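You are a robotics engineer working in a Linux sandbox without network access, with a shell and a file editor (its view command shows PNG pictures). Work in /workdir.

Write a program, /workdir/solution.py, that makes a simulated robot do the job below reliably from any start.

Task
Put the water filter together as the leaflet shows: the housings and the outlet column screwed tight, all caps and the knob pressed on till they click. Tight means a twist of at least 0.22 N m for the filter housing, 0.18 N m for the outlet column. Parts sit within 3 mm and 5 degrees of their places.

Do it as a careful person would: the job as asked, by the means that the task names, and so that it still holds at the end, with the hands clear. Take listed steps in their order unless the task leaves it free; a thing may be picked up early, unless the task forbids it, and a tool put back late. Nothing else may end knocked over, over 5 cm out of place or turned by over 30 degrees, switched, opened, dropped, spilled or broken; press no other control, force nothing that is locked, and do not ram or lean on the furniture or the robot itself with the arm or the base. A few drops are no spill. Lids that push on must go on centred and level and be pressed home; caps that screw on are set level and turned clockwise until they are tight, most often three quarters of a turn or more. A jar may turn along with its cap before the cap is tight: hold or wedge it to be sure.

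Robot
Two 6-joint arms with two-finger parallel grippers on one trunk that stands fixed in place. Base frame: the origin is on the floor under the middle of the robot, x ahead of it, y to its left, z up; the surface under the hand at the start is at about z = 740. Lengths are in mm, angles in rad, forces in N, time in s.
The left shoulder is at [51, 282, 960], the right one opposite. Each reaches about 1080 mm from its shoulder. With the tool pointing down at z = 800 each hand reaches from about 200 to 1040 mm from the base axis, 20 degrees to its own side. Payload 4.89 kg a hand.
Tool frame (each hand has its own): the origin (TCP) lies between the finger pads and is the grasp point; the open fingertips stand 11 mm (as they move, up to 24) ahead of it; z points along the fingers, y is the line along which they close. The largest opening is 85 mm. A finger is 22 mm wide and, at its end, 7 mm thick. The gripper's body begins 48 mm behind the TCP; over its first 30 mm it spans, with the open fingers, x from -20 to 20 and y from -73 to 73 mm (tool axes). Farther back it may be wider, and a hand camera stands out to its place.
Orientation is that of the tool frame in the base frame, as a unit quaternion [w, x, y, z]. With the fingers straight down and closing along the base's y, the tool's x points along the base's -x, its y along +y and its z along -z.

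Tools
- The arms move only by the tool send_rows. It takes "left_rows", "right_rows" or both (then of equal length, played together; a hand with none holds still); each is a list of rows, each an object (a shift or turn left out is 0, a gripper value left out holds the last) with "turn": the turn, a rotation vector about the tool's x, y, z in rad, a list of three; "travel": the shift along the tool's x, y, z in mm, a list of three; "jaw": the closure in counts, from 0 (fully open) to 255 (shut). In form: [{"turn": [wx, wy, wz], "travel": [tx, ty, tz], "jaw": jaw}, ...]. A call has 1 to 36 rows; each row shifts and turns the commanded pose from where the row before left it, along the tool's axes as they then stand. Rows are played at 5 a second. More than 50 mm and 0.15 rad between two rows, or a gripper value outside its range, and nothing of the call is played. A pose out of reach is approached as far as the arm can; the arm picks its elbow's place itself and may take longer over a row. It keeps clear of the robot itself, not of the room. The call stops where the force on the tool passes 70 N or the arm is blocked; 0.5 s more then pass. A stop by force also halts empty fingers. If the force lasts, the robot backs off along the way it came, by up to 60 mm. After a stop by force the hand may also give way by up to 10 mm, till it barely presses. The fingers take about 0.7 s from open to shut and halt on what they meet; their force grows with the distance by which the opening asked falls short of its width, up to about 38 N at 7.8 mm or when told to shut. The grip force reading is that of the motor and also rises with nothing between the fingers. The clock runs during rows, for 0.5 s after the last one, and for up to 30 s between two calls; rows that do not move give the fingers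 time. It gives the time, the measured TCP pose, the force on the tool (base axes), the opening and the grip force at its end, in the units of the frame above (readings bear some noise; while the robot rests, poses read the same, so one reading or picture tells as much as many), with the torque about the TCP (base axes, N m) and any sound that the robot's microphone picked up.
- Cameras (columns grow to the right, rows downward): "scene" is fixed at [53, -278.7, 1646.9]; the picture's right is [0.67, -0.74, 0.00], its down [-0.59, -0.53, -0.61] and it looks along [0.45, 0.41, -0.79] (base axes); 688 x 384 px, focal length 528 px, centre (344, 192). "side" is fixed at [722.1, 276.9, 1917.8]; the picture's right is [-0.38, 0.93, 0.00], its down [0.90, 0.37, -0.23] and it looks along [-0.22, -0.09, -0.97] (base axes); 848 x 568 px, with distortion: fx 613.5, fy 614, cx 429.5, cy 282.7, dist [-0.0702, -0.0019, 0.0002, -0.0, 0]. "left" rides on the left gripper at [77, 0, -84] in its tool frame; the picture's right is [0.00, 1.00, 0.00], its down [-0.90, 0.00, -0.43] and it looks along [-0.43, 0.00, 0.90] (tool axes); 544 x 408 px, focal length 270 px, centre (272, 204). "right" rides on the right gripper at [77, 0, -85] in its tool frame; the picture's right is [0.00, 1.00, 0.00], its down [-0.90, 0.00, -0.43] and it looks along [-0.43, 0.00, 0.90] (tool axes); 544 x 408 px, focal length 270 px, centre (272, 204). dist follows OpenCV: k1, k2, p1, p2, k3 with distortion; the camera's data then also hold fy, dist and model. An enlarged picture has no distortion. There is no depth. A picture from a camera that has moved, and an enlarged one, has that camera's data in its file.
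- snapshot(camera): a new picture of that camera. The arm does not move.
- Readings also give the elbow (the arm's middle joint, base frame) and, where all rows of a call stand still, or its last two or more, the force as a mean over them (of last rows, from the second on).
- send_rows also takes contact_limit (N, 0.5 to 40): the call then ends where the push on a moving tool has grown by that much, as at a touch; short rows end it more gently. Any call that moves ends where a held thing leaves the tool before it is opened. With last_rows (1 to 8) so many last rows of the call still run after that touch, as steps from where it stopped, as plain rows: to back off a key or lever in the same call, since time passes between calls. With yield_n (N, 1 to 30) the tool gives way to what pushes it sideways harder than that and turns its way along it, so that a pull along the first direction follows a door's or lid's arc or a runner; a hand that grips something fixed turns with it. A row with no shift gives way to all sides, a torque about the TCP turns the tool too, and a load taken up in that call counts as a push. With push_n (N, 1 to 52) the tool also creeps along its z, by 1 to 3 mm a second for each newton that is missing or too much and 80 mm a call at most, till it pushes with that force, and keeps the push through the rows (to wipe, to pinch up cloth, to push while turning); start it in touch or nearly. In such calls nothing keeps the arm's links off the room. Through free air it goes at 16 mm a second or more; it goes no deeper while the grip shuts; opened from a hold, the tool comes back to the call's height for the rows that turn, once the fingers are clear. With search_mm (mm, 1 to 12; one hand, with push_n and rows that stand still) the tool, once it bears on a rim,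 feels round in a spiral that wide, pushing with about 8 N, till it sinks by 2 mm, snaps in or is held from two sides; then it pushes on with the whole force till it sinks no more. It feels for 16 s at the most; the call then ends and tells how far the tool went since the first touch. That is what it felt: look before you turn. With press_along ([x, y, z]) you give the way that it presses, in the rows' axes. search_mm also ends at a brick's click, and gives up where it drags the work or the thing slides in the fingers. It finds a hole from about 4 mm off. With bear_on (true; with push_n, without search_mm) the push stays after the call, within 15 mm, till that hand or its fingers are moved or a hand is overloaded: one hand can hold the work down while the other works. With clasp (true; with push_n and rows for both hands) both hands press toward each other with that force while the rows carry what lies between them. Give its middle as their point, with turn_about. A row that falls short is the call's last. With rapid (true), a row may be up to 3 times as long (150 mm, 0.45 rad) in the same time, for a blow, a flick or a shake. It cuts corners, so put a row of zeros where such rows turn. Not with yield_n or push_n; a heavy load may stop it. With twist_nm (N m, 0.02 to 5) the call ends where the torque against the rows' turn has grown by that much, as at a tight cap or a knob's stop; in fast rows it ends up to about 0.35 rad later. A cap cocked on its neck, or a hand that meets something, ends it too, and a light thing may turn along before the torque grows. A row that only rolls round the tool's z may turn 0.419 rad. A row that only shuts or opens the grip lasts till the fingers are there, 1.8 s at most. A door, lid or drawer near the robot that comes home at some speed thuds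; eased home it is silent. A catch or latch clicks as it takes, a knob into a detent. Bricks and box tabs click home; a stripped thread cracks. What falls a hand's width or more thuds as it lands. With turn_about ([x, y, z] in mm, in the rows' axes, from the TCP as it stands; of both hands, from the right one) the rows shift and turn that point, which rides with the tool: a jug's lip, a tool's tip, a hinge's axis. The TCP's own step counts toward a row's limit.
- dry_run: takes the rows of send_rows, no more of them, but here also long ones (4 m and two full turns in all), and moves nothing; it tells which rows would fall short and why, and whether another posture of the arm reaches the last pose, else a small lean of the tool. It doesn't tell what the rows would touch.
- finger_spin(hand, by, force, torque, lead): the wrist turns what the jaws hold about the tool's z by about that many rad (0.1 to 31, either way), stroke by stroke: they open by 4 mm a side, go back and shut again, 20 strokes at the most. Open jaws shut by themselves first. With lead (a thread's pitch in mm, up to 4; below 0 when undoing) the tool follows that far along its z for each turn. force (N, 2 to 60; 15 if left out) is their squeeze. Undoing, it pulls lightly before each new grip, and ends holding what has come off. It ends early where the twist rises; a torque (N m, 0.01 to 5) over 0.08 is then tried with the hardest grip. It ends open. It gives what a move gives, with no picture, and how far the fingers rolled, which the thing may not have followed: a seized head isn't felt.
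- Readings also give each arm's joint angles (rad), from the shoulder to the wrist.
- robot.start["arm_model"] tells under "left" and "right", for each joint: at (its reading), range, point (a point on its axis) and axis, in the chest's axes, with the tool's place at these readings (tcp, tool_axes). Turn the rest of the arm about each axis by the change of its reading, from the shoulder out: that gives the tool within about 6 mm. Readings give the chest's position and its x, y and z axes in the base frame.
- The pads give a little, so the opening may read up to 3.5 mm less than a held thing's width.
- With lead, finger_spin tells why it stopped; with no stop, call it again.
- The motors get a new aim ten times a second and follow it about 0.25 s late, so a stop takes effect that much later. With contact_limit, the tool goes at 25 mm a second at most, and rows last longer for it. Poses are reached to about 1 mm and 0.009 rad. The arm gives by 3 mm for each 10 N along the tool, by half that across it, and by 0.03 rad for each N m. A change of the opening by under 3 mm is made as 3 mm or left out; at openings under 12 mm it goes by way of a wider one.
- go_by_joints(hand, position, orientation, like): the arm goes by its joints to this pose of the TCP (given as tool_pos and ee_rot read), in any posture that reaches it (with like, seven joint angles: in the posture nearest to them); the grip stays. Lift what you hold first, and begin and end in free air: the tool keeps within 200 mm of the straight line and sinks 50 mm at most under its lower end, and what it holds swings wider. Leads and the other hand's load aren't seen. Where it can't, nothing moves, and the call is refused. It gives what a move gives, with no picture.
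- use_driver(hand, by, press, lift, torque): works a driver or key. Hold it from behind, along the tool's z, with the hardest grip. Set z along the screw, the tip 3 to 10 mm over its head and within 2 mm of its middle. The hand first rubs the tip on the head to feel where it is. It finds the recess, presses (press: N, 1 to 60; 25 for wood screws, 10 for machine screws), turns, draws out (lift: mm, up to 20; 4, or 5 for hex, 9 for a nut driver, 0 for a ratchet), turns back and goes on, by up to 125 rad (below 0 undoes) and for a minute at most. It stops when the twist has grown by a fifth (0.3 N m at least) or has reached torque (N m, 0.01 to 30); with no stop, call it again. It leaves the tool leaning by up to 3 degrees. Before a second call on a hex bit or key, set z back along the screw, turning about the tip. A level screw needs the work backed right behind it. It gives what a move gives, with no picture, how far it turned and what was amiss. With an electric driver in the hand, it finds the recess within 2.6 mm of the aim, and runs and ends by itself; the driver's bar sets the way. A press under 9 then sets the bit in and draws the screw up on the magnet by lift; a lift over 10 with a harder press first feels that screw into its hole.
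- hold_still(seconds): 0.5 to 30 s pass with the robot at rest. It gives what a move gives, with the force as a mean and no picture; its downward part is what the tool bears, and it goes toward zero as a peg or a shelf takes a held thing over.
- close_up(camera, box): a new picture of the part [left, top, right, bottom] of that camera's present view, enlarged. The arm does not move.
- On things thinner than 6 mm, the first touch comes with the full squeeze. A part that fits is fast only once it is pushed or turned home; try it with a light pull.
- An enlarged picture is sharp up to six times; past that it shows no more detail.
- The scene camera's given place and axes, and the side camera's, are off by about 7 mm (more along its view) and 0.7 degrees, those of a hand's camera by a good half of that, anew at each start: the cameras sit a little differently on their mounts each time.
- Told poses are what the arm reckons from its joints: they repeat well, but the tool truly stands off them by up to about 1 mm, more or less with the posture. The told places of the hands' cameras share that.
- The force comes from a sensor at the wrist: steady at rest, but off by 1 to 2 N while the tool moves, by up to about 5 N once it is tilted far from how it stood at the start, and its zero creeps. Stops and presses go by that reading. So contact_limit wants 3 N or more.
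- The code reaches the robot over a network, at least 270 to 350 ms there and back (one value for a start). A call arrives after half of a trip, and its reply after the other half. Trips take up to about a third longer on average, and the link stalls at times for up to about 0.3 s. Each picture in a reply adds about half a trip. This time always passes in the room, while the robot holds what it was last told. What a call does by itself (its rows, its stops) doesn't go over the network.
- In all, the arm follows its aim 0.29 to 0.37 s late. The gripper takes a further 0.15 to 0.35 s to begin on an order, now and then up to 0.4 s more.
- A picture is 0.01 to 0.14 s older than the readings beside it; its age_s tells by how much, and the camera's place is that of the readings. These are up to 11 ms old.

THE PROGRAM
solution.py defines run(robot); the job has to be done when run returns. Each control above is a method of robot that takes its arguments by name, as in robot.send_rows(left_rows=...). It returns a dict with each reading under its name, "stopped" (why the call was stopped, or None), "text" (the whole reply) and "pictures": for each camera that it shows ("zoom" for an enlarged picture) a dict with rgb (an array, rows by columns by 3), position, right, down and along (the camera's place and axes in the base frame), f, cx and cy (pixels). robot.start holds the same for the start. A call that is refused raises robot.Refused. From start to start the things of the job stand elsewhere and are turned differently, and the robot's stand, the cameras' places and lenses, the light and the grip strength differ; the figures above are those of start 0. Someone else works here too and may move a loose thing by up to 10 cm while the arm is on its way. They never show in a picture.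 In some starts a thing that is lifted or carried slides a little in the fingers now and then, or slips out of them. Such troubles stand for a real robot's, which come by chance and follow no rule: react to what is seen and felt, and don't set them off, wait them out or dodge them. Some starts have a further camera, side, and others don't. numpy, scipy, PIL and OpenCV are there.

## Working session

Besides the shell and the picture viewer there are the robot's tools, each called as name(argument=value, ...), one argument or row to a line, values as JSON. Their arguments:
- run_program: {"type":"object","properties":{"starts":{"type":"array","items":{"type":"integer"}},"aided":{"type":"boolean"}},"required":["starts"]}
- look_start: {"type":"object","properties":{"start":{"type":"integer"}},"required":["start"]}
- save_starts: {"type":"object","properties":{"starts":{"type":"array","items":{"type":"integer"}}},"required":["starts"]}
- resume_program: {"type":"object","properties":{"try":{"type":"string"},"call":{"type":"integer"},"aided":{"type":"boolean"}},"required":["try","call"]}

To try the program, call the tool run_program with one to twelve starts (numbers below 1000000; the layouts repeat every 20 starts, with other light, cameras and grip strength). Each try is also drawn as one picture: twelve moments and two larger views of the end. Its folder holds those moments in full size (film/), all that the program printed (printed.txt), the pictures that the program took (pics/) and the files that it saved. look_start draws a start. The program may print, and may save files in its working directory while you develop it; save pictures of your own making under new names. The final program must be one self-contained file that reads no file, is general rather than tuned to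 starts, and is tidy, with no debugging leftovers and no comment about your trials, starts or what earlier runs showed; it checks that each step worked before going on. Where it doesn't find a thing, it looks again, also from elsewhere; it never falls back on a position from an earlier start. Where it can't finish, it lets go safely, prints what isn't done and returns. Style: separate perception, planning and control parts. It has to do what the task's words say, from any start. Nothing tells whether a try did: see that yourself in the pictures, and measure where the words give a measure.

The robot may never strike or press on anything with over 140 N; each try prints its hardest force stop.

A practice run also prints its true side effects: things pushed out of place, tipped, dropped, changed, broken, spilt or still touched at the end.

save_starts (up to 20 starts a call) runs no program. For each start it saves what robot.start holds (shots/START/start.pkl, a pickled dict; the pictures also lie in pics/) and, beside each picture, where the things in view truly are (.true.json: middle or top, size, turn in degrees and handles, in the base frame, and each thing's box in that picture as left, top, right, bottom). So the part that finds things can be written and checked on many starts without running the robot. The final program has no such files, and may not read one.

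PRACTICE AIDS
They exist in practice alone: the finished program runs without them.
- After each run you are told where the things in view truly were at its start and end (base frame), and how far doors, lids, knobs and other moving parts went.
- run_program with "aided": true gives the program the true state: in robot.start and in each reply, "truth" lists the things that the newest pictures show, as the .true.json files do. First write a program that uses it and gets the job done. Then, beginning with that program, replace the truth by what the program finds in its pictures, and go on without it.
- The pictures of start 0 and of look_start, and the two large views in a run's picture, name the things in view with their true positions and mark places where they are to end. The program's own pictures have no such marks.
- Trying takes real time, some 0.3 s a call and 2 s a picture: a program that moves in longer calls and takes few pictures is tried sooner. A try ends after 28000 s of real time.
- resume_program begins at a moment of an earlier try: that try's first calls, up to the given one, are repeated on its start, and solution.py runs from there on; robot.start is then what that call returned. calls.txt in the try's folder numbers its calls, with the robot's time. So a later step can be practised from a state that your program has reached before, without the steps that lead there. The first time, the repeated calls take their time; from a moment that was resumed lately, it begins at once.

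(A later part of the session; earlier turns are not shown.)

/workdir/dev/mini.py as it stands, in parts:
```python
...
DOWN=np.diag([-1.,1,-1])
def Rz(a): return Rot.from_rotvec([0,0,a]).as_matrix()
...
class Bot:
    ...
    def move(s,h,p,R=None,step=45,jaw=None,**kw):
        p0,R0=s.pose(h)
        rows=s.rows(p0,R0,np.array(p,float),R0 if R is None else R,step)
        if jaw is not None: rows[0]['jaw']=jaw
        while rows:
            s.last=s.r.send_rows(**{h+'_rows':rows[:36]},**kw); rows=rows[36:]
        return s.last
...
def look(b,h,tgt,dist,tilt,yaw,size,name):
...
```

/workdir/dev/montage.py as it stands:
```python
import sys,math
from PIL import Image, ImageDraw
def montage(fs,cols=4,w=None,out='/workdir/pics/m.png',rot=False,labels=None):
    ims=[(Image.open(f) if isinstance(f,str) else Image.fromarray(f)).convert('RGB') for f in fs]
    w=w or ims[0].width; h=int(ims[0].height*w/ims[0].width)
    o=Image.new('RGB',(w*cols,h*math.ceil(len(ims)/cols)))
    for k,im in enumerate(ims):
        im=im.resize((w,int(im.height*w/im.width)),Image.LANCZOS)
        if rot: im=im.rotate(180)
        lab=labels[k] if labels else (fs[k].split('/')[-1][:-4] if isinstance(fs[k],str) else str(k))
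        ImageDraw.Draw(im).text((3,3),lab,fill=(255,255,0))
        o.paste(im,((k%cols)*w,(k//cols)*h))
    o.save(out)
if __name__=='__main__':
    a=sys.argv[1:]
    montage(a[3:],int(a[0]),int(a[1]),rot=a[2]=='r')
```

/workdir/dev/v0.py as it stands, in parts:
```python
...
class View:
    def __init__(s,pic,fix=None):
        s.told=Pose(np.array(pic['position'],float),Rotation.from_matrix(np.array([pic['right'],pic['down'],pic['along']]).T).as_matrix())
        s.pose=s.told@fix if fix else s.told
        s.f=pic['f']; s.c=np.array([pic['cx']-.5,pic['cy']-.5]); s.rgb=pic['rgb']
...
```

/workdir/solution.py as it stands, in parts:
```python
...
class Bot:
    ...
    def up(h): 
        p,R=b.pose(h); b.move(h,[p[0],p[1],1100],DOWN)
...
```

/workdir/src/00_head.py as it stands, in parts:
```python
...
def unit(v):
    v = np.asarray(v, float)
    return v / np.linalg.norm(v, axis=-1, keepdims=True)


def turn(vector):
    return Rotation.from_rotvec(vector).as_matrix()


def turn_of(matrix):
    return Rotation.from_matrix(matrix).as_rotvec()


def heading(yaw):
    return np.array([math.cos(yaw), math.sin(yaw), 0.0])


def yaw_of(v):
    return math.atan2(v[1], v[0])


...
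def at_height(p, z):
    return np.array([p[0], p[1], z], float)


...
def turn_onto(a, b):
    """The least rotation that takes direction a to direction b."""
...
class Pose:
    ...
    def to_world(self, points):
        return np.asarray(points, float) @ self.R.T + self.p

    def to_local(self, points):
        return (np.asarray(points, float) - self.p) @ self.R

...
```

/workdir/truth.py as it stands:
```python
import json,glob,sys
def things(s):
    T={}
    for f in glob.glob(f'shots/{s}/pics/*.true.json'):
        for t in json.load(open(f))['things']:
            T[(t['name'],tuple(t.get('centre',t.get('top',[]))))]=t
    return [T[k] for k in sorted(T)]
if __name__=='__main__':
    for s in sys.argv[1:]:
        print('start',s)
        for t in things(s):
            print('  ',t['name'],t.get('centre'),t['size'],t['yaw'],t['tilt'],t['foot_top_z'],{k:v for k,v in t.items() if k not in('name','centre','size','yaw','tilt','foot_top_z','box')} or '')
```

```bash
cd /workdir && cat > src/10_solids.py <<'E'


# ======================================================================================
# Geometry: solids, the kit and the hand
# ======================================================================================

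@dataclass
class Round:
    """A turned piece about its own z. Outline points are (radius, height), from the foot up."""
    outline: tuple
    bore: float = 0.0
    rims: tuple = ()
    at: Pose = field(default_factory=lambda: Pose(np.zeros(3)))
    sides: bool = True

    @property
    def radius(self):
        return max(r for r, _ in self.outline)

    @property
    def span(self):
        return self.outline[0][1], self.outline[-1][1]

    @property
    def sphere(self):
        low, high = self.span
        return UP * (low + high) / 2, math.hypot(self.radius, (high - low) / 2)

    def distance(self, q):
        radii, heights = zip(*self.outline)
        r = np.hypot(q[..., 0], q[..., 1])
        across = r - np.interp(q[..., 2], heights, radii)
        if self.bore:
            across = np.maximum(across, self.bore - r)
        along = np.maximum(heights[0] - q[..., 2], q[..., 2] - heights[-1])
        outside = np.hypot(np.maximum(across, 0), np.maximum(along, 0))
        return outside + np.minimum(np.maximum(across, along), 0)

    def edges(self, eye, step):
        """Points and tangents of the rims and of the side outlines as seen from eye."""
        points, tangents = [np.zeros((0, 3))], [np.zeros((0, 3))]
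        for r, h in self.rims:
            a = np.linspace(0, 2 * math.pi, max(10, int(2 * math.pi * r / step)), endpoint=False)
            points.append(np.stack([r * np.cos(a), r * np.sin(a), np.full_like(a, h)], 1))
            tangents.append(np.stack([-np.sin(a), np.cos(a), 0 * a], 1))
        away = math.hypot(eye[0], eye[1])
        for (r0, h0), (r1, h1) in zip(self.outline, self.outline[1:]):
            if not self.sides or r0 != r1 or away < 1.3 * r0 or h1 - h0 < 3:
                continue
            sight = math.hypot(away, eye[2] - (h0 + h1) / 2)
            heights = np.linspace(h0 + 0.5, h1 - 0.5, max(2, int((h1 - h0) * away / sight / step)))
            for side in (-1, 1):
                foot = r0 * heading(yaw_of(eye) + side * math.acos(r0 / away))
                points.append(foot + heights[:, None] * UP)
                tangents.append(np.tile(UP, (len(heights), 1)))
        return np.concatenate(points), np.concatenate(tangents)


@dataclass
class Block:
    """A box about its own origin."""
    half: np.ndarray
    at: Pose

    @property
    def sphere(self):
        return np.zeros(3), float(np.linalg.norm(self.half))

    def distance(self, q):
        out = np.abs(q) - self.half
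        return np.linalg.norm(np.maximum(out, 0), axis=-1) + np.minimum(out.max(-1), 0)

    def edges(self, eye, step):
        return np.zeros((0, 3)), np.zeros((0, 3))


def block(xs, ys, zs):
    bounds = np.array([sorted(xs), sorted(ys), sorted(zs)], float)
    return Block((bounds[:, 1] - bounds[:, 0]) / 2, Pose(bounds.mean(1)))


def rod(start, end, radius, sides=True):
    along = np.array(end, float) - start
    outline = ((radius, 0.0), (radius, float(np.linalg.norm(along))))
    return Round(outline, at=Pose(np.array(start, float), turn_onto(UP, unit(along))), sides=sides)


def placed(pieces, pose):
    return [replace(piece, at=pose @ piece.at) for piece in pieces]


def distance_to(pieces, points, limit=60.0):
    """Signed distance of points from the nearest piece, cut off at limit."""
    flat = points.reshape(-1, 3)
    nearest = np.full(len(flat), float(limit))
    for piece in pieces:
        centre, radius = piece.sphere
        offset = flat - piece.at.to_world(centre)
        near = np.einsum("ij,ij->i", offset, offset) < (radius + limit) ** 2
        if near.any():
            nearest[near] = np.minimum(nearest[near], piece.distance(piece.at.to_local(flat[near])))
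    return nearest.reshape(points.shape[:-1])
E
cat > src/20_vision.py <<'E'


# ======================================================================================
# Perception: pictures, and fitting the kit's solids to their edges
# ======================================================================================

def sample(image, uv, border=cv2.BORDER_REPLICATE):
    """Bilinear values of an image at pixel positions of any shape."""
    flat = uv.reshape(-1, 2).astype(np.float32)
    count = len(flat)
    grid = np.resize(flat, (max(1, -(-count // 1024)), 1024, 2))
    values = cv2.remap(image, grid[..., 0], grid[..., 1], cv2.INTER_LINEAR, borderMode=border)
    return values.reshape((-1,) + image.shape[2:])[:count].reshape(uv.shape[:-1] + image.shape[2:])


class View:
    """A hand camera's picture. told is the camera's reported pose, pose the corrected one."""

    def __init__(self, picture, hand, tool, correction, hand_pieces=()):
        axes = np.array([picture["right"], picture["down"], picture["along"]], float).T
        self.told = Pose(np.array(picture["position"], float), Rotation.from_matrix(axes).as_matrix())
        self.pose = self.told @ correction
        self.hand, self.tool, self.hand_pieces = hand, tool, list(hand_pieces)
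        self.rgb = np.asarray(picture["rgb"])
        self.f = float(picture["f"])
        self.centre = np.array([picture["cx"], picture["cy"]], float) - 0.5
        self.size = np.array(self.rgb.shape[1::-1])
        self._gradients = {}

    def project(self, points, pose=None):
        q = (pose or self.pose).to_local(points)
        return self.centre + self.f * q[..., :2] / np.maximum(q[..., 2:], 1.0)

    def contains(self, uv, margin=3):
        return ((uv >= margin) & (uv <= self.size - 1 - margin)).all(-1)

    def rays(self, uv):
        q = (np.asarray(uv, float) - self.centre) / self.f
        return unit(np.concatenate([q, np.ones_like(q[..., :1])], -1) @ self.pose.R.T)

    def on_level(self, uv, z):
        rays = self.rays(uv)
        return self.pose.p + rays * (z - self.pose.p[2]) / np.minimum(rays[..., 2:], -1e-3)

    def pixel_size(self, point):
        return max(self.pose.to_local(point)[2], 20.0) / self.f

    def gradients(self, blur):
        """Colour gradients (rows, columns, 3) along u and v, in units of their noise."""
        if blur not in self._gradients:
            smooth = cv2.GaussianBlur(np.sqrt(self.rgb.astype(np.float32) + 6), (0, 0), blur)
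            gu, gv = cv2.Sobel(smooth, -1, 1, 0, ksize=1), cv2.Sobel(smooth, -1, 0, 1, ksize=1)
            noise = np.median(np.linalg.norm(gu[::3, ::3], axis=2)) + 0.03 / blur
            self._gradients[blur] = gu / noise, gv / noise
        return self._gradients[blur]

    def hidden(self, points, pieces, margin):
        """Which points are out of sight behind the pieces."""
        toward = self.pose.p - points
        length = np.linalg.norm(toward, axis=1, keepdims=True)
        steps = np.r_[np.arange(1.0, 9.0, 1.0), np.arange(10.0, length.max(initial=12.0) - 15, 2.5)]
        steps = steps[steps > 4 * margin]
        ray = points[:, None] + np.minimum(steps[None, :], length - 15)[..., None] * (toward / length)[:, None]
        return (distance_to(pieces, ray, limit=margin + 1) < margin).any(1)

    def outline(self, pieces, others=(), step_px=5.0, blockers=True):
        """The visible edge points of the pieces, and their tangents."""
        points, tangents = [], []
        for piece in pieces:
            step = step_px * self.pixel_size(piece.at.to_world(piece.sphere[0]))
            p, t = piece.edges(piece.at.to_local(self.pose.p), step)
            points.append(piece.at.to_world(p))
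            tangents.append(t @ piece.at.R.T)
        points, tangents = np.concatenate(points), np.concatenate(tangents)
        keep = self.contains(self.project(points))
        keep[keep] = ~self.hidden(points[keep], pieces, -0.1)
        if blockers:
            keep[keep] = ~self.hidden(points[keep], list(others) + self.hand_pieces, 0.3)
        return points[keep], tangents[keep]

    def normals(self, points, tangents):
        uv = self.project(points)
        along = unit(self.project(points + 0.1 * tangents) - uv + 1e-9)
        return uv, np.stack([along[:, 1], -along[:, 0]], 1)

    def edge_strength(self, uv, normals, blur, smear=(0.0,)):
        """How strongly the colour changes along the normals and not across them."""
        gu, gv = self.gradients(blur)
        nu, nv = normals[..., :1], normals[..., 1:]
        tangents = np.concatenate([-nv, nu], -1)
        du = sum(sample(gu, uv + s * tangents) for s in smear) / len(smear)
        dv = sum(sample(gv, uv + s * tangents) for s in smear) / len(smear)
        along = np.linalg.norm(du * nu + dv * nv, axis=-1)
        across = np.linalg.norm(dv * nu - du * nv, axis=-1)
        return np.maximum(along - across, 0) * self.contains(uv, 1)

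    def best_shift(self, points, tangents, reach_px):
        """The shift in the picture that lays the edge points best on edges, and its score."""
        stride = max(1, len(points) // 150)
        uv, normals = self.normals(points[::stride], tangents[::stride])
        shift, score = np.zeros(2), 0.0
        spacing = max(1.0, round(reach_px / 14))
        for reach, step in ((reach_px, spacing), (1.5 * spacing, max(0.5, spacing / 3))):
            line = step * np.arange(-math.ceil(reach / step), math.ceil(reach / step) + 1)
            shifts = shift + np.stack(np.meshgrid(line, line), -1).reshape(-1, 2)
            strength = self.edge_strength(uv + shifts[:, None], normals[None], max(1.2, round(0.7 * step, 1)))
            scores = (strength / (strength + 8)).mean(1)
            shift, score = shifts[scores.argmax()], scores.max()
        return shift, score

    def match_edges(self, points, tangents, window):
        """For each point the nearest clear edge along its normal: pixel, normal and weight."""
        uv, normals = self.normals(points, tangents)
        offsets = np.arange(-window - 0.5, window + 0.51, 0.5)
        lines = uv[:, None] + offsets[None, :, None] * normals[:, None]
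        strength = self.edge_strength(lines, normals[:, None], 1.2, (-2.0, 0.0, 2.0))
        before, here, after = strength[:, :-2], strength[:, 1:-1], strength[:, 2:]
        peaks = here * (here >= before) * (here > after) * np.exp(-0.5 * (offsets[1:-1] / window) ** 2)
        rows, best = np.arange(len(uv)), peaks.argmax(1)
        a, b, c = before[rows, best], here[rows, best], after[rows, best]
        found = offsets[1:-1][best] + 0.25 * np.clip((c - a) / np.maximum(2 * b - a - c, 1e-6), -1, 1)
        weight = np.clip((b - 1.5) / 5, 0, 1) * (peaks[rows, best] > 0)
        return uv + found[:, None] * normals, normals, weight


@dataclass
class Fit:
    pose: Pose
    support: float
    count: int


def solve_motion(pose, guess, sigma, frame, sightings, noise):
    """The pose that brings matched edge points onto their edges, given how far it may differ from guess."""
    normal_matrix, gradient = np.diag(1 / sigma ** 2), np.zeros(6)
    gradient -= np.r_[frame.T @ (pose.p - guess.p), frame.T @ turn_of(pose.R @ guess.R.T)] / sigma ** 2
    for view, points, (edges, normals, weight) in sightings:
        uv = view.project(points)
        error = np.einsum("ij,ij->i", edges - uv, normals)
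        moves = [np.tile(axis, (len(points), 1)) for axis in frame.T]
        moves += [np.cross(axis, points - pose.p) for axis in frame.T]
        slope = np.stack([np.einsum("ij,ij->i", view.project(points + 1e-3 * m) - uv, normals) / 1e-3
                          for m in moves], 1)
        weight = weight / (1 + (error / noise) ** 2) / 0.5 ** 2 * min(1.0, 60 / max(len(points), 1))
        normal_matrix += slope.T @ (slope * weight[:, None])
        gradient += slope.T @ (error * weight)
    step = np.linalg.solve(normal_matrix, gradient)
    return Pose(pose.p + frame @ step[:3], turn(frame @ step[3:]) @ pose.R)


def fit_solid(views, model, guesses, sigma, reach, others=(), frame=np.eye(3)):
    """Fit a rigid model to the edges in the views.

    The best of the guesses, shifted by up to reach mm in the first view, is refined; sigma holds
    how freely it moves along and about the axes of frame.
    """
    sigma = np.maximum(np.array(sigma, float), 1e-5)
    first, best = views[0], None
    for guess in guesses:
        points, tangents = first.outline(placed(model, guess), others)
        if len(points) >= 8:
            shift, score = first.best_shift(points, tangents, reach / first.pixel_size(points.mean(0)))
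            if best is None or score > best[0]:
                best = score, guess, points, shift
    if best is None:
        return Fit(guesses[0], 0.0, 0)
    _, guess, points, shift = best
    pose, target = guess, np.tile(first.project(points) + shift, (2, 1))
    local = np.tile(guess.to_local(points), (2, 1))
    directions = np.repeat(np.eye(2), len(points), 0)
    for _ in range(2):
        sighting = first, pose.to_world(local), (target, directions, np.full(len(local), 0.05))
        pose = solve_motion(pose, guess, sigma, frame, [sighting], 1e4)
    for window, rounds in ((4.0, 2), (2.5, 3), (1.5, 3)):
        outlines = [view.outline(placed(model, pose), others) for view in views]
        outlines = [(view, pose.to_local(p), t @ pose.R) for view, (p, t) in zip(views, outlines) if len(p)]
        for _ in range(rounds):
            sightings = [(view, pose.to_world(p), view.match_edges(pose.to_world(p), t @ pose.R.T, window))
                         for view, p, t in outlines]
            pose = solve_motion(pose, guess, sigma, frame, sightings, window / 2)
    weights = [view.match_edges(pose.to_world(p), t @ pose.R.T, 1.5)[2] for view, p, t in outlines]
    weights = np.concatenate(weights + [np.zeros(0)])
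    return Fit(pose, float(weights.mean()) if len(weights) else 0.0, len(weights))
E
cat > dev/lib.py <<'E'
import glob,pickle,sys,os,time
for _f in sorted(glob.glob('/workdir/src/[0-8]*.py')): exec(compile(open(_f).read(),_f,'exec'))
sys.path.insert(0,'/workdir/dev')
from montage import montage
np.set_printoptions(precision=2,suppress=True,linewidth=160)
NOFIX=Pose(np.zeros(3))
def draw(view,pieces,others=(),scale=1,color=(255,0,255),img=None,step=5):
    im=cv2.resize(view.rgb,None,fx=scale,fy=scale,interpolation=cv2.INTER_CUBIC) if img is None else img
    p,t=view.outline(pieces,others,step)
    for u in view.project(p):
        cv2.circle(im,tuple(np.round(((u+.5)*scale-.5)*16).astype(int).tolist()),10,color,-1,cv2.LINE_AA,4)
    return im
E
cat > dev/cal1.py <<'E'
exec(open('/workdir/dev/lib.py').read())
from truth import things
def boss(x,r=23,hr=6.2): return Round(((r,28),(r,48)),hr,((r,48),(hr,48)),Pose(np.array([x,0,0.])),sides=False)
def calib(st):
  D=pickle.load(open(f'/workdir/runs/006_start{st}/data.pkl','rb'))
  b=[t for t in things(st) if t['name']=='filter base'][0]
  B=Pose(at_height(b['centre'],740),turn(UP*math.radians(b['yaw'])))
  out={}
  for hand in HANDS:
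    xs=[-100,-14,72]; model=[boss(x) for x in xs]; obs=[]
    items=[(pic,k) for h,pic,rd,k in D['cal'] if h==hand]+[(pic,2+i) for i,(h,pic,rd) in enumerate(D['survey']) if h==hand]
    for pic,k in items:
        v=View(pic,hand,None,NOFIX)
        for j in range(3):
            if not v.contains(v.project(B.to_world([xs[j],0,48])),20): continue
            f=fit_solid([v],[model[j]],[B],[10,10,5,0,0,0],12)
            if f.support<.6: continue
            p,t=v.outline(placed([model[j]],f.pose))
            obs.append((v,k,j,f.pose.to_local(p)-[xs[j],0,0],v.match_edges(p,t,1.5)))
    def res(x):
        fix=Pose(x[:3],turn(x[3:6])); Bp=Pose(B.p+[x[6],x[7],0],turn(UP*x[8])@B.R); o=[]
        for v,k,j,p,(e,n,w) in obs:
            q=p.copy(); big=np.hypot(q[:,0],q[:,1])>10; q[:,:2]*=np.where(big,1+x[10],1+x[11])[:,None]
            P=Bp.to_world(q+[xs[1]+(j-1)*x[9],0,0])+x[12:].reshape(-1,3)[k]
            r=((v.project(P,v.told@fix)-e)*n).sum(1); r=r/np.sqrt(1+abs(r))
            o.append(r*np.sqrt(w*30/len(r))/.4)
        return np.concatenate(o+[x[:3]/5,x[3:6]/.008,x[12:]/.25])
    x=least_squares(res,np.r_[np.zeros(9),86,0,0,np.zeros(30)]).x
    print(st,hand,len(obs),x[:3],np.degrees(x[3:6]),x[6:8],'sp %.2f r %.2f %.2f'%(x[9],23*(1+x[10]),6.2*(1+x[11])),x[12:18],'%.2f'%np.sqrt((res(x)**2).sum()/len(obs)/30))
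    out[hand]=Pose(x[:3],turn(x[3:6]))
  return out
if __name__=='__main__':
  sys.path.insert(0,'/workdir')
  C={st:{h:(p.p,p.R) for h,p in calib(st).items()} for st in range(10)}
  pickle.dump(C,open('/workdir/dev/cal.pkl','wb'))
E
PYTHONPATH=/workdir python3 dev/cal1.py
```

```text
Traceback (most recent call last):
  File "/workdir/dev/cal1.py", line 1, in <module>
    exec(open('/workdir/dev/lib.py').read())
    ~~~~^^^^^^^^^^^^^^^^^^^^^^^^^^^^^^^^^^^^
  File "<string>", line 2, in <module>
  File "/workdir/src/00_head.py", line 9, in <module>
    import cv2
ModuleNotFoundError: No module named 'cv2'
```

```bash
cd /workdir && echo $PYTHONPATH; sed -i "s#^sys.path.insert(0,'/workdir/dev')#sys.path[:0]=['/workdir/dev','/workdir']#" dev/lib.py; time python3 dev/cal1.py
```

```text
0 left 24 [ 1.79 -1.04  0.21] [ 0.5  -0.47  0.21] [ 0.03 -0.5 ] sp 85.85 r 22.69 6.04 [ 0.02  0.23  0.05 -0.17  0.35 -0.36] 1.22
0 right 15 [-1.21  0.12  8.6 ] [-0.31 -0.13  0.08] [-0.17 -0.01] sp 85.95 r 22.65 6.08 [ 0.05 -0.15  0.   -0.13 -0.02 -0.12] 1.05
1 left 21 [ 0.76  0.87 -3.24] [-0.16  0.02  0.28] [-1.15  0.29] sp 86.03 r 22.97 6.08 [0.18 0.01 0.24 0.45 0.08 0.44] 1.26
1 right 15 [-1.84  2.59 -3.51] [ 0.29  0.2  -0.19] [-0.21 -1.38] sp 85.59 r 23.38 6.27 [ 0.16 -0.15  0.35  0.22  0.02  0.07] 1.65
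2 left 22 [2.71 3.94 3.34] [-0.16  0.34 -0.01] [-0.22  0.41] sp 85.76 r 22.68 6.04 [-0.09  0.24  0.2   0.26  0.12 -0.16] 1.15
2 right 15 [-5.57  2.72 -6.61] [ 0.14 -0.44  0.31] [-0.28 -0.56] sp 85.79 r 23.48 6.32 [ 0.04  0.14 -0.04  0.21 -0.12  0.41] 1.51
3 left 23 [ 3.04 -2.07  2.06] [ 0.02  0.27 -0.03] [ 0.6  -0.53] sp 86.04 r 22.74 5.99 [-0.01  0.26  0.29 -0.07  0.2  -0.06] 1.14
3 right 13 [-1.7   0.67  0.16] [-0.23  0.   -0.27] [ 0.18 -0.51] sp 85.75 r 22.74 6.06 [ 0.09  0.35  0.23 -0.07 -0.54 -0.2 ] 1.12
4 left 23 [-0.14  3.34 -1.13] [-0.18 -0.27  0.27] [-1.07 -0.84] sp 85.94 r 22.78 6.05 [-0.11 -0.04  0.23 -0.01  0.17 -0.32] 1.23
4 right 16 [-3.62  0.96  0.96] [-0.05  0.31  0.22] [-1.04 -0.65] sp 85.99 r 22.70 6.04 [-0.18 -0.11  0.11  0.03 -0.11 -0.25] 1.15
5 left 22 [-3.89  2.02 -2.34] [0.05 0.05 0.17] [-0.07  0.55] sp 85.67 r 23.01 6.11 [ 0.13 -0.29  0.02  0.4   0.02  0.82] 1.42
5 right 20 [ 3.07 -4.82  1.91] [-0.45 -0.25  0.27] [ 0.52 -0.14] sp 86.03 r 22.68 6.05 [ 0.15 -0.06  0.11  0.05  0.05 -0.09] 1.14
6 left 22 [-1.8   0.02 -0.1 ] [ 0.47  0.29 -0.35] [-0.87 -1.21] sp 85.98 r 22.80 5.99 [-0.01  0.09  0.26  0.3   0.18 -0.34] 1.22
6 right 14 [-0.74 -2.09  0.57] [ 0.09 -0.55  0.4 ] [-0.32 -1.43] sp 85.66 r 22.71 6.08 [ 0.25 -0.06  0.19  0.56  0.27  0.46] 1.22
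7 left 25 [-0.99  2.98 -0.35] [ 0.3   0.33 -0.15] [-0.73 -0.79] sp 85.78 r 22.80 6.16 [ 0.42  0.2  -0.16  0.51  0.46  0.13] 1.27
7 right 16 [-3.32 -0.84  8.54] [-0.44  0.07  0.16] [-0.34 -0.09] sp 85.74 r 22.65 6.05 [-0.06 -0.05  0.34 -0.05  0.19 -0.14] 1.12
8 left 22 [-1.83 -4.27  1.04] [-0.21 -0.07  0.12] [0.03 0.53] sp 85.74 r 22.71 6.07 [-0.07  0.14  0.33 -0.04  0.24 -0.32] 1.08
8 right 17 [ 1.27  2.47 -3.02] [ 0.37  0.38 -0.06] [-0.5   0.06] sp 85.81 r 23.26 6.15 [ 0.13 -0.01  0.46  0.24  0.26  0.13] 1.49
9 left 24 [-1.78  3.69 -1.42] [ 0.05  0.34 -0.33] [-1.08  0.58] sp 86.01 r 22.91 6.09 [ 0.41  0.12  0.02  0.93 -0.21  0.38] 1.37
9 right 15 [1.67 1.57 8.29] [-0.25 -0.26  0.23] [ 0.65 -0.11] sp 85.96 r 22.66 6.04 [ 0.06 -0.08  0.32  0.15  0.07 -0.16] 1.05
real	0m20.722s
user	0m30.042s
sys	0m0.909s
```

```bash
cd /workdir && cat > dev/meas.py <<'E'
exec(open('/workdir/dev/lib.py').read())
CAL=pickle.load(open('/workdir/dev/cal.pkl','rb'))
def load(name,hand,st=0,run='004_start0'): return View(pickle.load(open(f'/workdir/runs/{run}/{name}.pkl','rb')),hand,None,Pose(*CAL[st][hand]))
def measure(views,make,x0,pos,R=np.eye(3),reach=10,sig=(10,10,.01,0,0,0),prior=1.5,wins=(8,5,3,2,2)):
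    x=np.array(x0,float); sig=np.maximum(sig,1e-4)
    pose=fit_solid(views,make(*x),[Pose(np.array(pos,float),R)],sig,reach).pose
    for win in wins:
        obs=[]
        for v in views:
            for i,pc in enumerate(placed(make(*x),pose)):
                if isinstance(pc,Block): continue
                p,t=v.outline([pc],step_px=3); k=~v.hidden(p,placed(make(*x),pose),-.1); p,t=p[k],t[k]
                if not len(p): continue
                q=pc.at.to_local(p); r=np.hypot(q[:,0],q[:,1]); key=list(pc.rims)+list(pc.outline)
                isrim=abs(t@pc.at.axis)<.5
                d=np.array([np.where(isrim if j<len(pc.rims) else ~isrim,abs(r-a)+abs(q[:,2]-b)*(1 if j<len(pc.rims) else 1e-4),1e9) for j,(a,b) in enumerate(key)]).argmin(0)
                obs.append((v,i,q,r,d,isrim,np.array(key),v.match_edges(p,t,win)))
        def res(y):
            P=Pose(pose.p+y[:3],turn(y[3:6])@pose.R); m=placed(make(*y[6:]),P); o=[]
            for v,i,q,r,d,isrim,key0,(e,n,w) in obs:
                key=np.array(list(m[i].rims)+list(m[i].outline))
                qq=q.copy(); qq[:,:2]*=(key[d,0]/r)[:,None]; qq[:,2]+=isrim*(key[d,1]-key0[d,1])
                rr=((v.project(m[i].at.to_world(qq))-e)*n).sum(1); o.append(rr/np.sqrt(1+abs(rr))*np.sqrt(w))
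            return np.concatenate(o+[y[:6]/sig,(y[6:]-x0)/prior])
        y=least_squares(res,np.r_[np.zeros(6),x]).x; x=y[6:]; pose=Pose(pose.p+y[:3],turn(y[3:6])@pose.R)
    print(pose.p,'params',x,'rms %.2f'%np.sqrt((res(y)**2).mean()))
    return placed(make(*x),pose),pose
def crop(v,pcs,scale=2,size=300,centre=None):
    im=draw(v,pcs,scale=scale,step=8); c=(v.project(pcs[0].at.to_world(pcs[0].sphere[0])) if centre is None else np.array(centre))*scale
    x,y=np.clip(c-size,0,np.array(im.shape[1::-1])-2*size).astype(int)
    return im[y:y+2*size,x:x+2*size]
E
cat > dev/m1.py <<'E'
exec(open('/workdir/dev/meas.py').read())
ims=[]
cap=lambda r,h,rt,hs:[Round(((r,0),(r,hs),(rt,h)),0,((r,0),(r,hs),(rt,h)))]
for n,x0,pos in(('a_green',[10,17,8,15],[517,-141,740]),('b_knob',[15,20,12,17],[399,-98,740]),('c_blue',[14,16,12.5,14.5],[484,-5,740])):
    v=load(n,'right'); m,_=measure([v],cap,x0,pos); ims.append(crop(v,m))
v=load('d_col','right')
m,_=measure([v],lambda r,h,rp,hp:[Round(((r,0),(r,h)),0,((r,0),(r,h))),Round(((rp,h),(rp,hp-1),(rp-1,hp)),0,((rp-1,hp),))],[12,120,6.5,152],[648,-128,740],reach=15,prior=5); ims.append(crop(v,m,2,400))
for n,p,p2 in(('h_in',[606,301,740],[609,359,740]),('i_out',[597,129,740],[593,56,740])):
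    v=load(n,'left')
    m,_=measure([v],lambda r,h0,h,rt,rh:[Round(((r,h0),(r,h-1),(rt,h)),rh,((r,h0),(rt,h),(rh,h)))],[23,30,48,22.7,6.5],p,sig=(.3,10,.01,0,0,0)); ims.append(crop(v,m))
    m,_=measure([v],lambda r,h0,h,rt:[Round(((r,h0),(r,h-1.5),(rt,h)),0,((r,h0),(rt,h)))],[5,30,43,3.5] if n=='h_in' else [6,30,49,4.5],p2,sig=(.3,10,.01,0,0,0)); ims.append(crop(v,m,4))
v=load('j_seal','left')
ring=lambda r,ri,h0,h:[Round(((r,h0),(r,h)),ri,((r,h0),(r,h),(ri,h),(ri,h0)))]
m,_=measure([v],ring,[28.5,24,16,21],[421,139,740],sig=(.5,.5,.01,0,0,0)); ims.append(crop(v,m))
m,_=measure([v],ring,[14,6.5,16,21],[421,72,740],sig=(.5,.5,.01,0,0,0)); ims.append(crop(v,m,4))
v=load('k_cart','left')
m,_=measure([v],lambda r,rh,rc:[Round(((r,0),(r,72)),rh,((r,72),(rh,71),(rc,72)))],[20,7,8],[500,402,740]); ims.append(crop(v,m))
v=load('e_spout','right')
m,_=measure([v],ring,[16,7.5,0,20],[801,-105,740],reach=15); ims.append(crop(v,m))
montage(ims,4,480)
E
python3 dev/m1.py
```

```text
[ 522.99 -144.01  740.  ] params [ 9.93 17.99  7.96 15.93] rms 0.29
[406.23 -99.02 740.  ] params [14.87 19.94 11.92 16.86] rms 0.30
[484.2   -4.81 740.  ] params [14.41 16.52 12.96 14.91] rms 0.30
[ 628.95 -137.01  740.  ] params [ 11.88 121.16   6.22 149.43] rms 0.41
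[606.61 300.63 740.  ] params [23.8  30.77 47.95 22.72  7.37] rms 0.26
[609.28 360.8  740.  ] params [ 4.81 30.82 42.83  3.82] rms 0.25
[599.24 129.15 740.01] params [23.75 30.8  48.02 22.72  7.35] rms 0.27
[593.98  56.05 740.  ] params [ 5.71 32.13 48.94  4.8 ] rms 0.40
[420.87 139.23 740.  ] params [28.55 24.16 16.17 20.91] rms 0.20
[420.23  72.46 740.  ] params [13.89  6.43 16.1  20.91] rms 0.23
[498.52 402.24 740.  ] params [19.8   7.11  6.55] rms 0.43
[ 802.12 -108.36  740.  ] params [15.96  7.52  0.05 19.95] rms 0.22
```

View /workdir/pics/m.png

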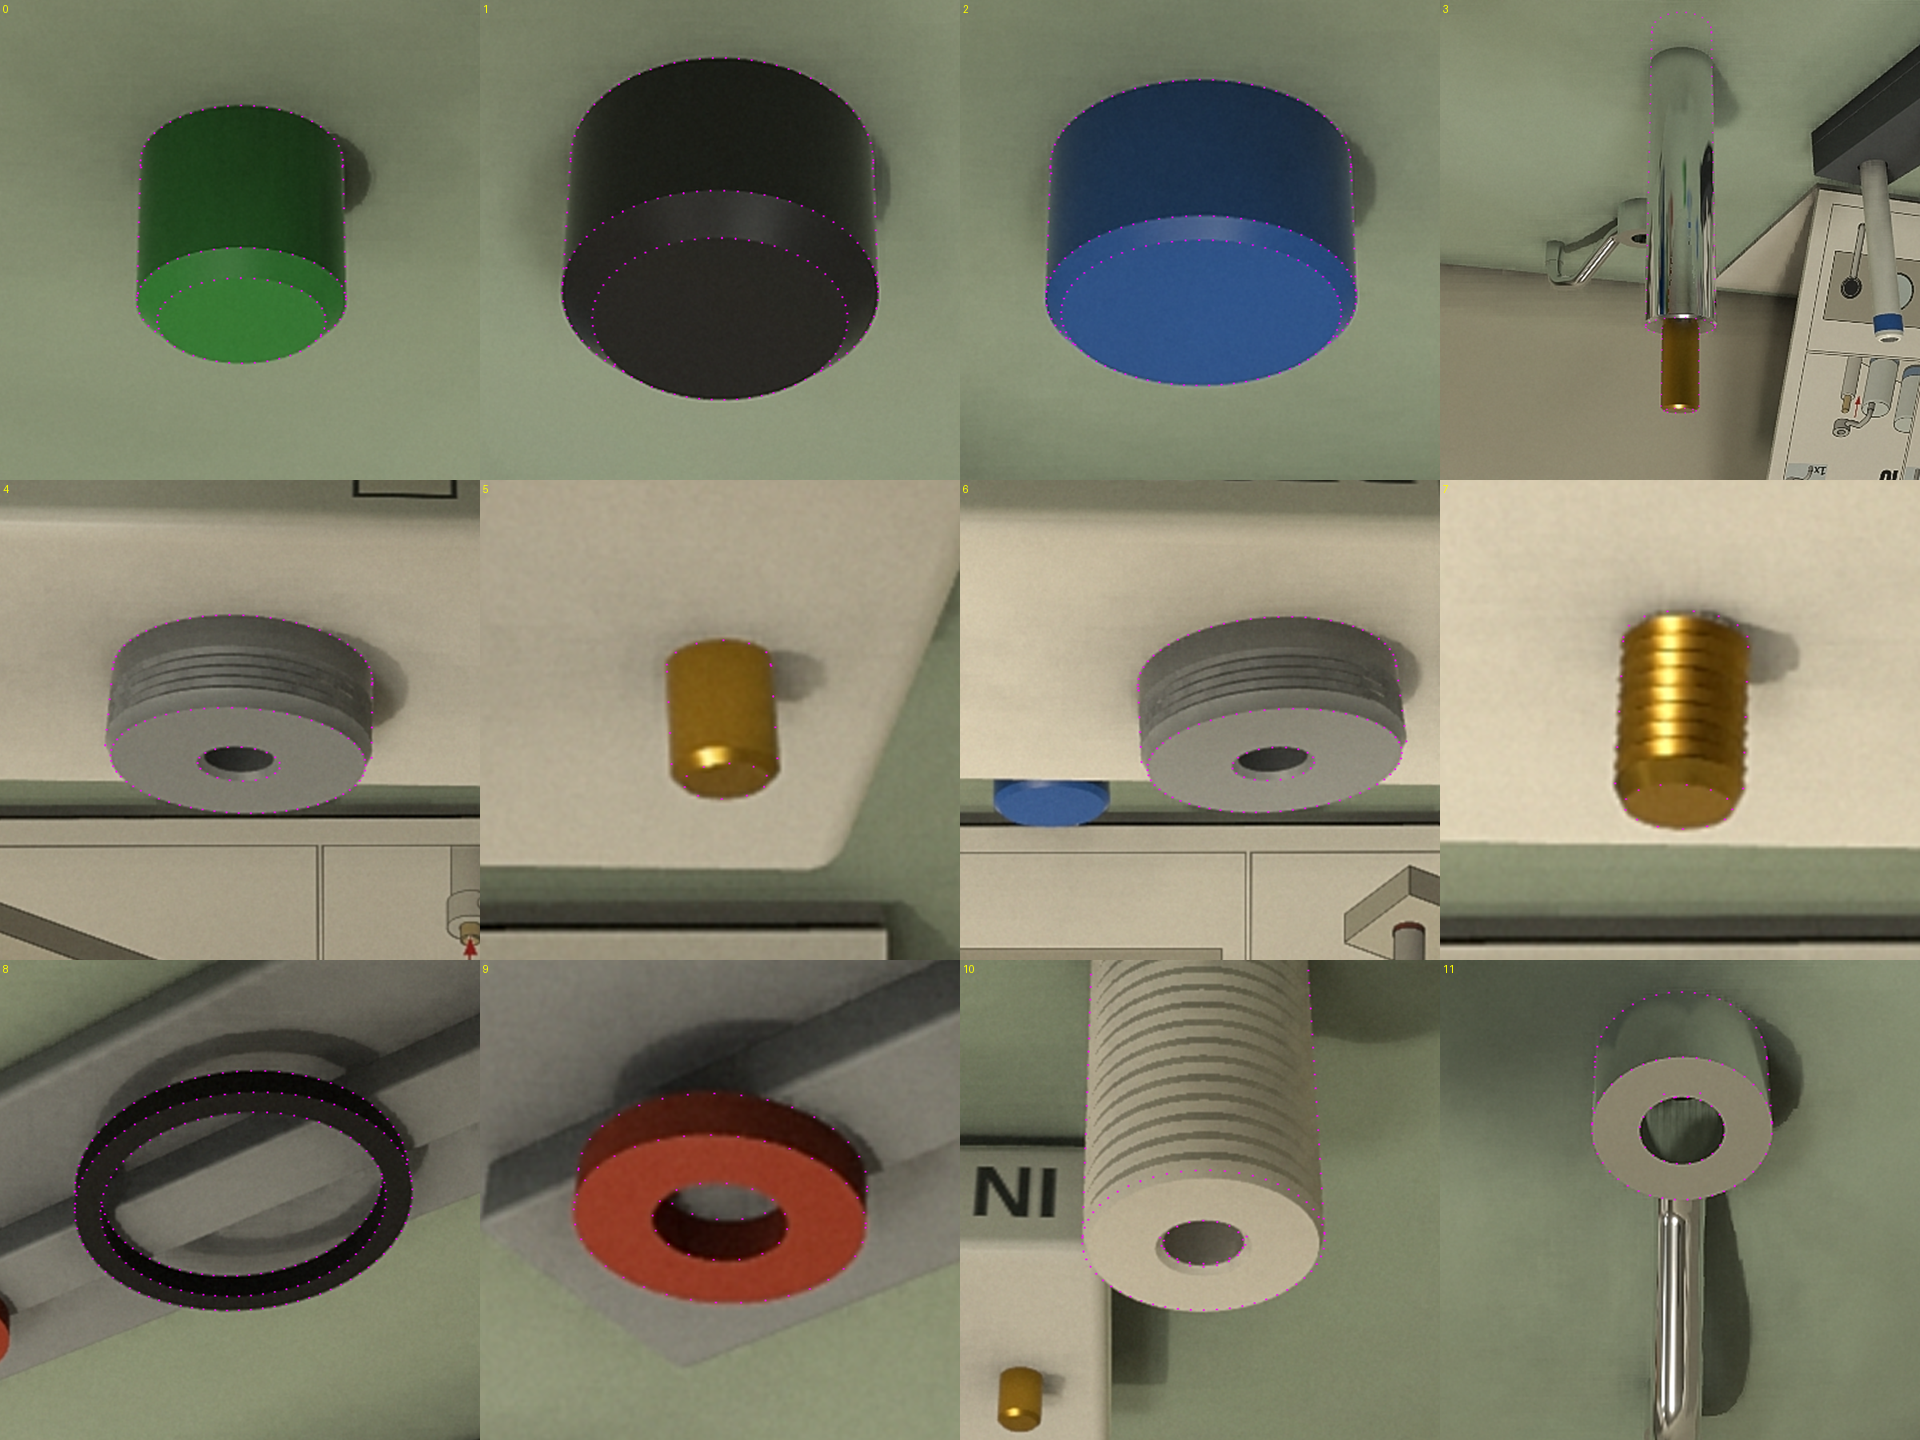

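```bash
cd /workdir
cat dev/mini.py > solution.py; cat >> solution.py <<'E'
def run(robot):
    b=Bot(robot)
    look(b,'right',[648,-128,820],300,0.75,-0.3,260,'a_col')
    look(b,'right',[648,-128,875],230,0.3,0.3,80,'b_coltop')
    look(b,'right',[580,-19,840],200,0.3,0.3,70,'c_risertop')
    look(b,'right',[625,-25,798],300,0.1,1.4,200,'d_risers')
    look(b,'right',[836,-128,760],330,0.65,0.6,190,'e_spout')
    look(b,'right',[830,-125,760],300,-0.2,0,170,'f_spout')
    b.move('right',[500,-100,1000],Rz(math.pi/2)@DOWN)
    look(b,'left',[500,-100,1060],400,1.124,-math.pi/2,300,'g_hand')
    for j in (80,170,255):
        robot.send_rows(right_rows=[{'jaw':j}])
        pickle.dump(robot.close_up(camera='left',box=[170,128,374,280])['pictures']['zoom'],open('h_hand%d.pkl'%j,'wb'))
    b.move('right',[500,-100,1000],DOWN)
    pickle.dump(robot.close_up(camera='left',box=[120,90,424,318])['pictures']['zoom'],open('i_hand.pkl','wb'))
    b.move('right',[400,-400,1080],DOWN)
    b.move('left',[450,300,1080],DOWN)
    look(b,'left',[563,621,769],300,0.0,0,200,'j_house')
    look(b,'left',[715,560,769],260,0.5,0.2,130,'k_house')
    look(b,'left',[408,516,769],300,-0.3,0.0,200,'l_house')
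    look(b,'left',[421,205,755],400,-0.1,0,420,'m_rack')
E
```

```text
(no output)
```

run_program(
  starts=[0],
)

```text
start 0: the program ran to its end; ended at 81 s after 55 calls; force stops 0; side effects: none; picture: runs/007_start0/film.png
truly, at the start (base frame, mm): filter base middle [601.0, 201.0, 764.0], turned -93.0 degrees; housing seal middle [423.0, 315.0, 758.0], turned -91.0 degrees; riser pipe middle [580.0, -19.0, 798.0], turned -97.0 degrees; sediment cartridge middle [500.0, 402.0, 776.0], turned -151.0 degrees; housing seal middle [422.0, 227.0, 758.0], turned -91.0 degrees; riser pipe middle [625.0, -25.0, 798.0], turned -97.0 degrees; carbon cartridge middle [377.0, 402.0, 776.0], turned -26.0 degrees; housing seal middle [421.0, 139.0, 758.0], turned -91.0 degrees; riser pipe middle [669.0, -30.0, 798.0], turned -97.0 degrees; resin cartridge middle [655.0, 647.0, 776.0], turned 54.0 degrees; outlet washer middle [421.0, 72.0, 758.0], turned -91.0 degrees; filter spout middle [836.0, -128.0, 760.0], turned 60.0 degrees; retainer cap middle [695.0, 91.0, 748.0], turned -136.0 degrees; filter housing middle [408.0, 516.0, 769.0], turned -53.0 degrees; retainer cap middle [484.0, -5.0, 748.0], turned 131.0 degrees; filter housing middle [563.0, 621.0, 769.0], turned -74.0 degrees
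truly, at the end (base frame, mm): filter base middle [601.0, 201.0, 764.0], turned -93.0 degrees; housing seal middle [423.0, 315.0, 758.0], turned -91.0 degrees; riser pipe middle [580.0, -19.0, 798.0], turned -97.0 degrees; sediment cartridge middle [500.0, 402.0, 776.0], turned -151.0 degrees; housing seal middle [422.0, 227.0, 758.0], turned -91.0 degrees; riser pipe middle [625.0, -25.0, 798.0], turned -97.0 degrees; carbon cartridge middle [377.0, 402.0, 776.0], turned -26.0 degrees; housing seal middle [421.0, 139.0, 758.0], turned -91.0 degrees; riser pipe middle [669.0, -30.0, 798.0], turned -97.0 degrees; resin cartridge middle [655.0, 647.0, 776.0], turned 54.0 degrees; outlet washer middle [421.0, 72.0, 758.0], turned -91.0 degrees; filter spout middle [836.0, -128.0, 760.0], turned 60.0 degrees; retainer cap middle [695.0, 91.0, 748.0], turned -136.0 degrees; filter housing middle [408.0, 516.0, 769.0], turned -53.0 degrees; retainer cap middle [484.0, -5.0, 748.0], turned 131.0 degrees; filter housing middle [563.0, 621.0, 769.0], turned -74.0 degrees
a_col [490. -79. 920.] None
b_coltop [ 593. -145.  986.] None
c_risertop [544. -30. 929.] None
d_risers [613. -95. 978.] None
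e_spout [ 686. -230.  890.] None
f_spout [ 815. -125.  953.] None
g_hand [ 500.  191. 1093.] None
j_house [510. 621. 955.] None
k_house [614. 540. 884.] None
l_house [413. 516. 962.] None
m_rack [ 353.  205. 1039.] None
```

```bash
cd /workdir && python3 dev/montage.py 5 390 r $(ls -d runs/007*)/pics/*zoom.png
```

```text
(no output)
```

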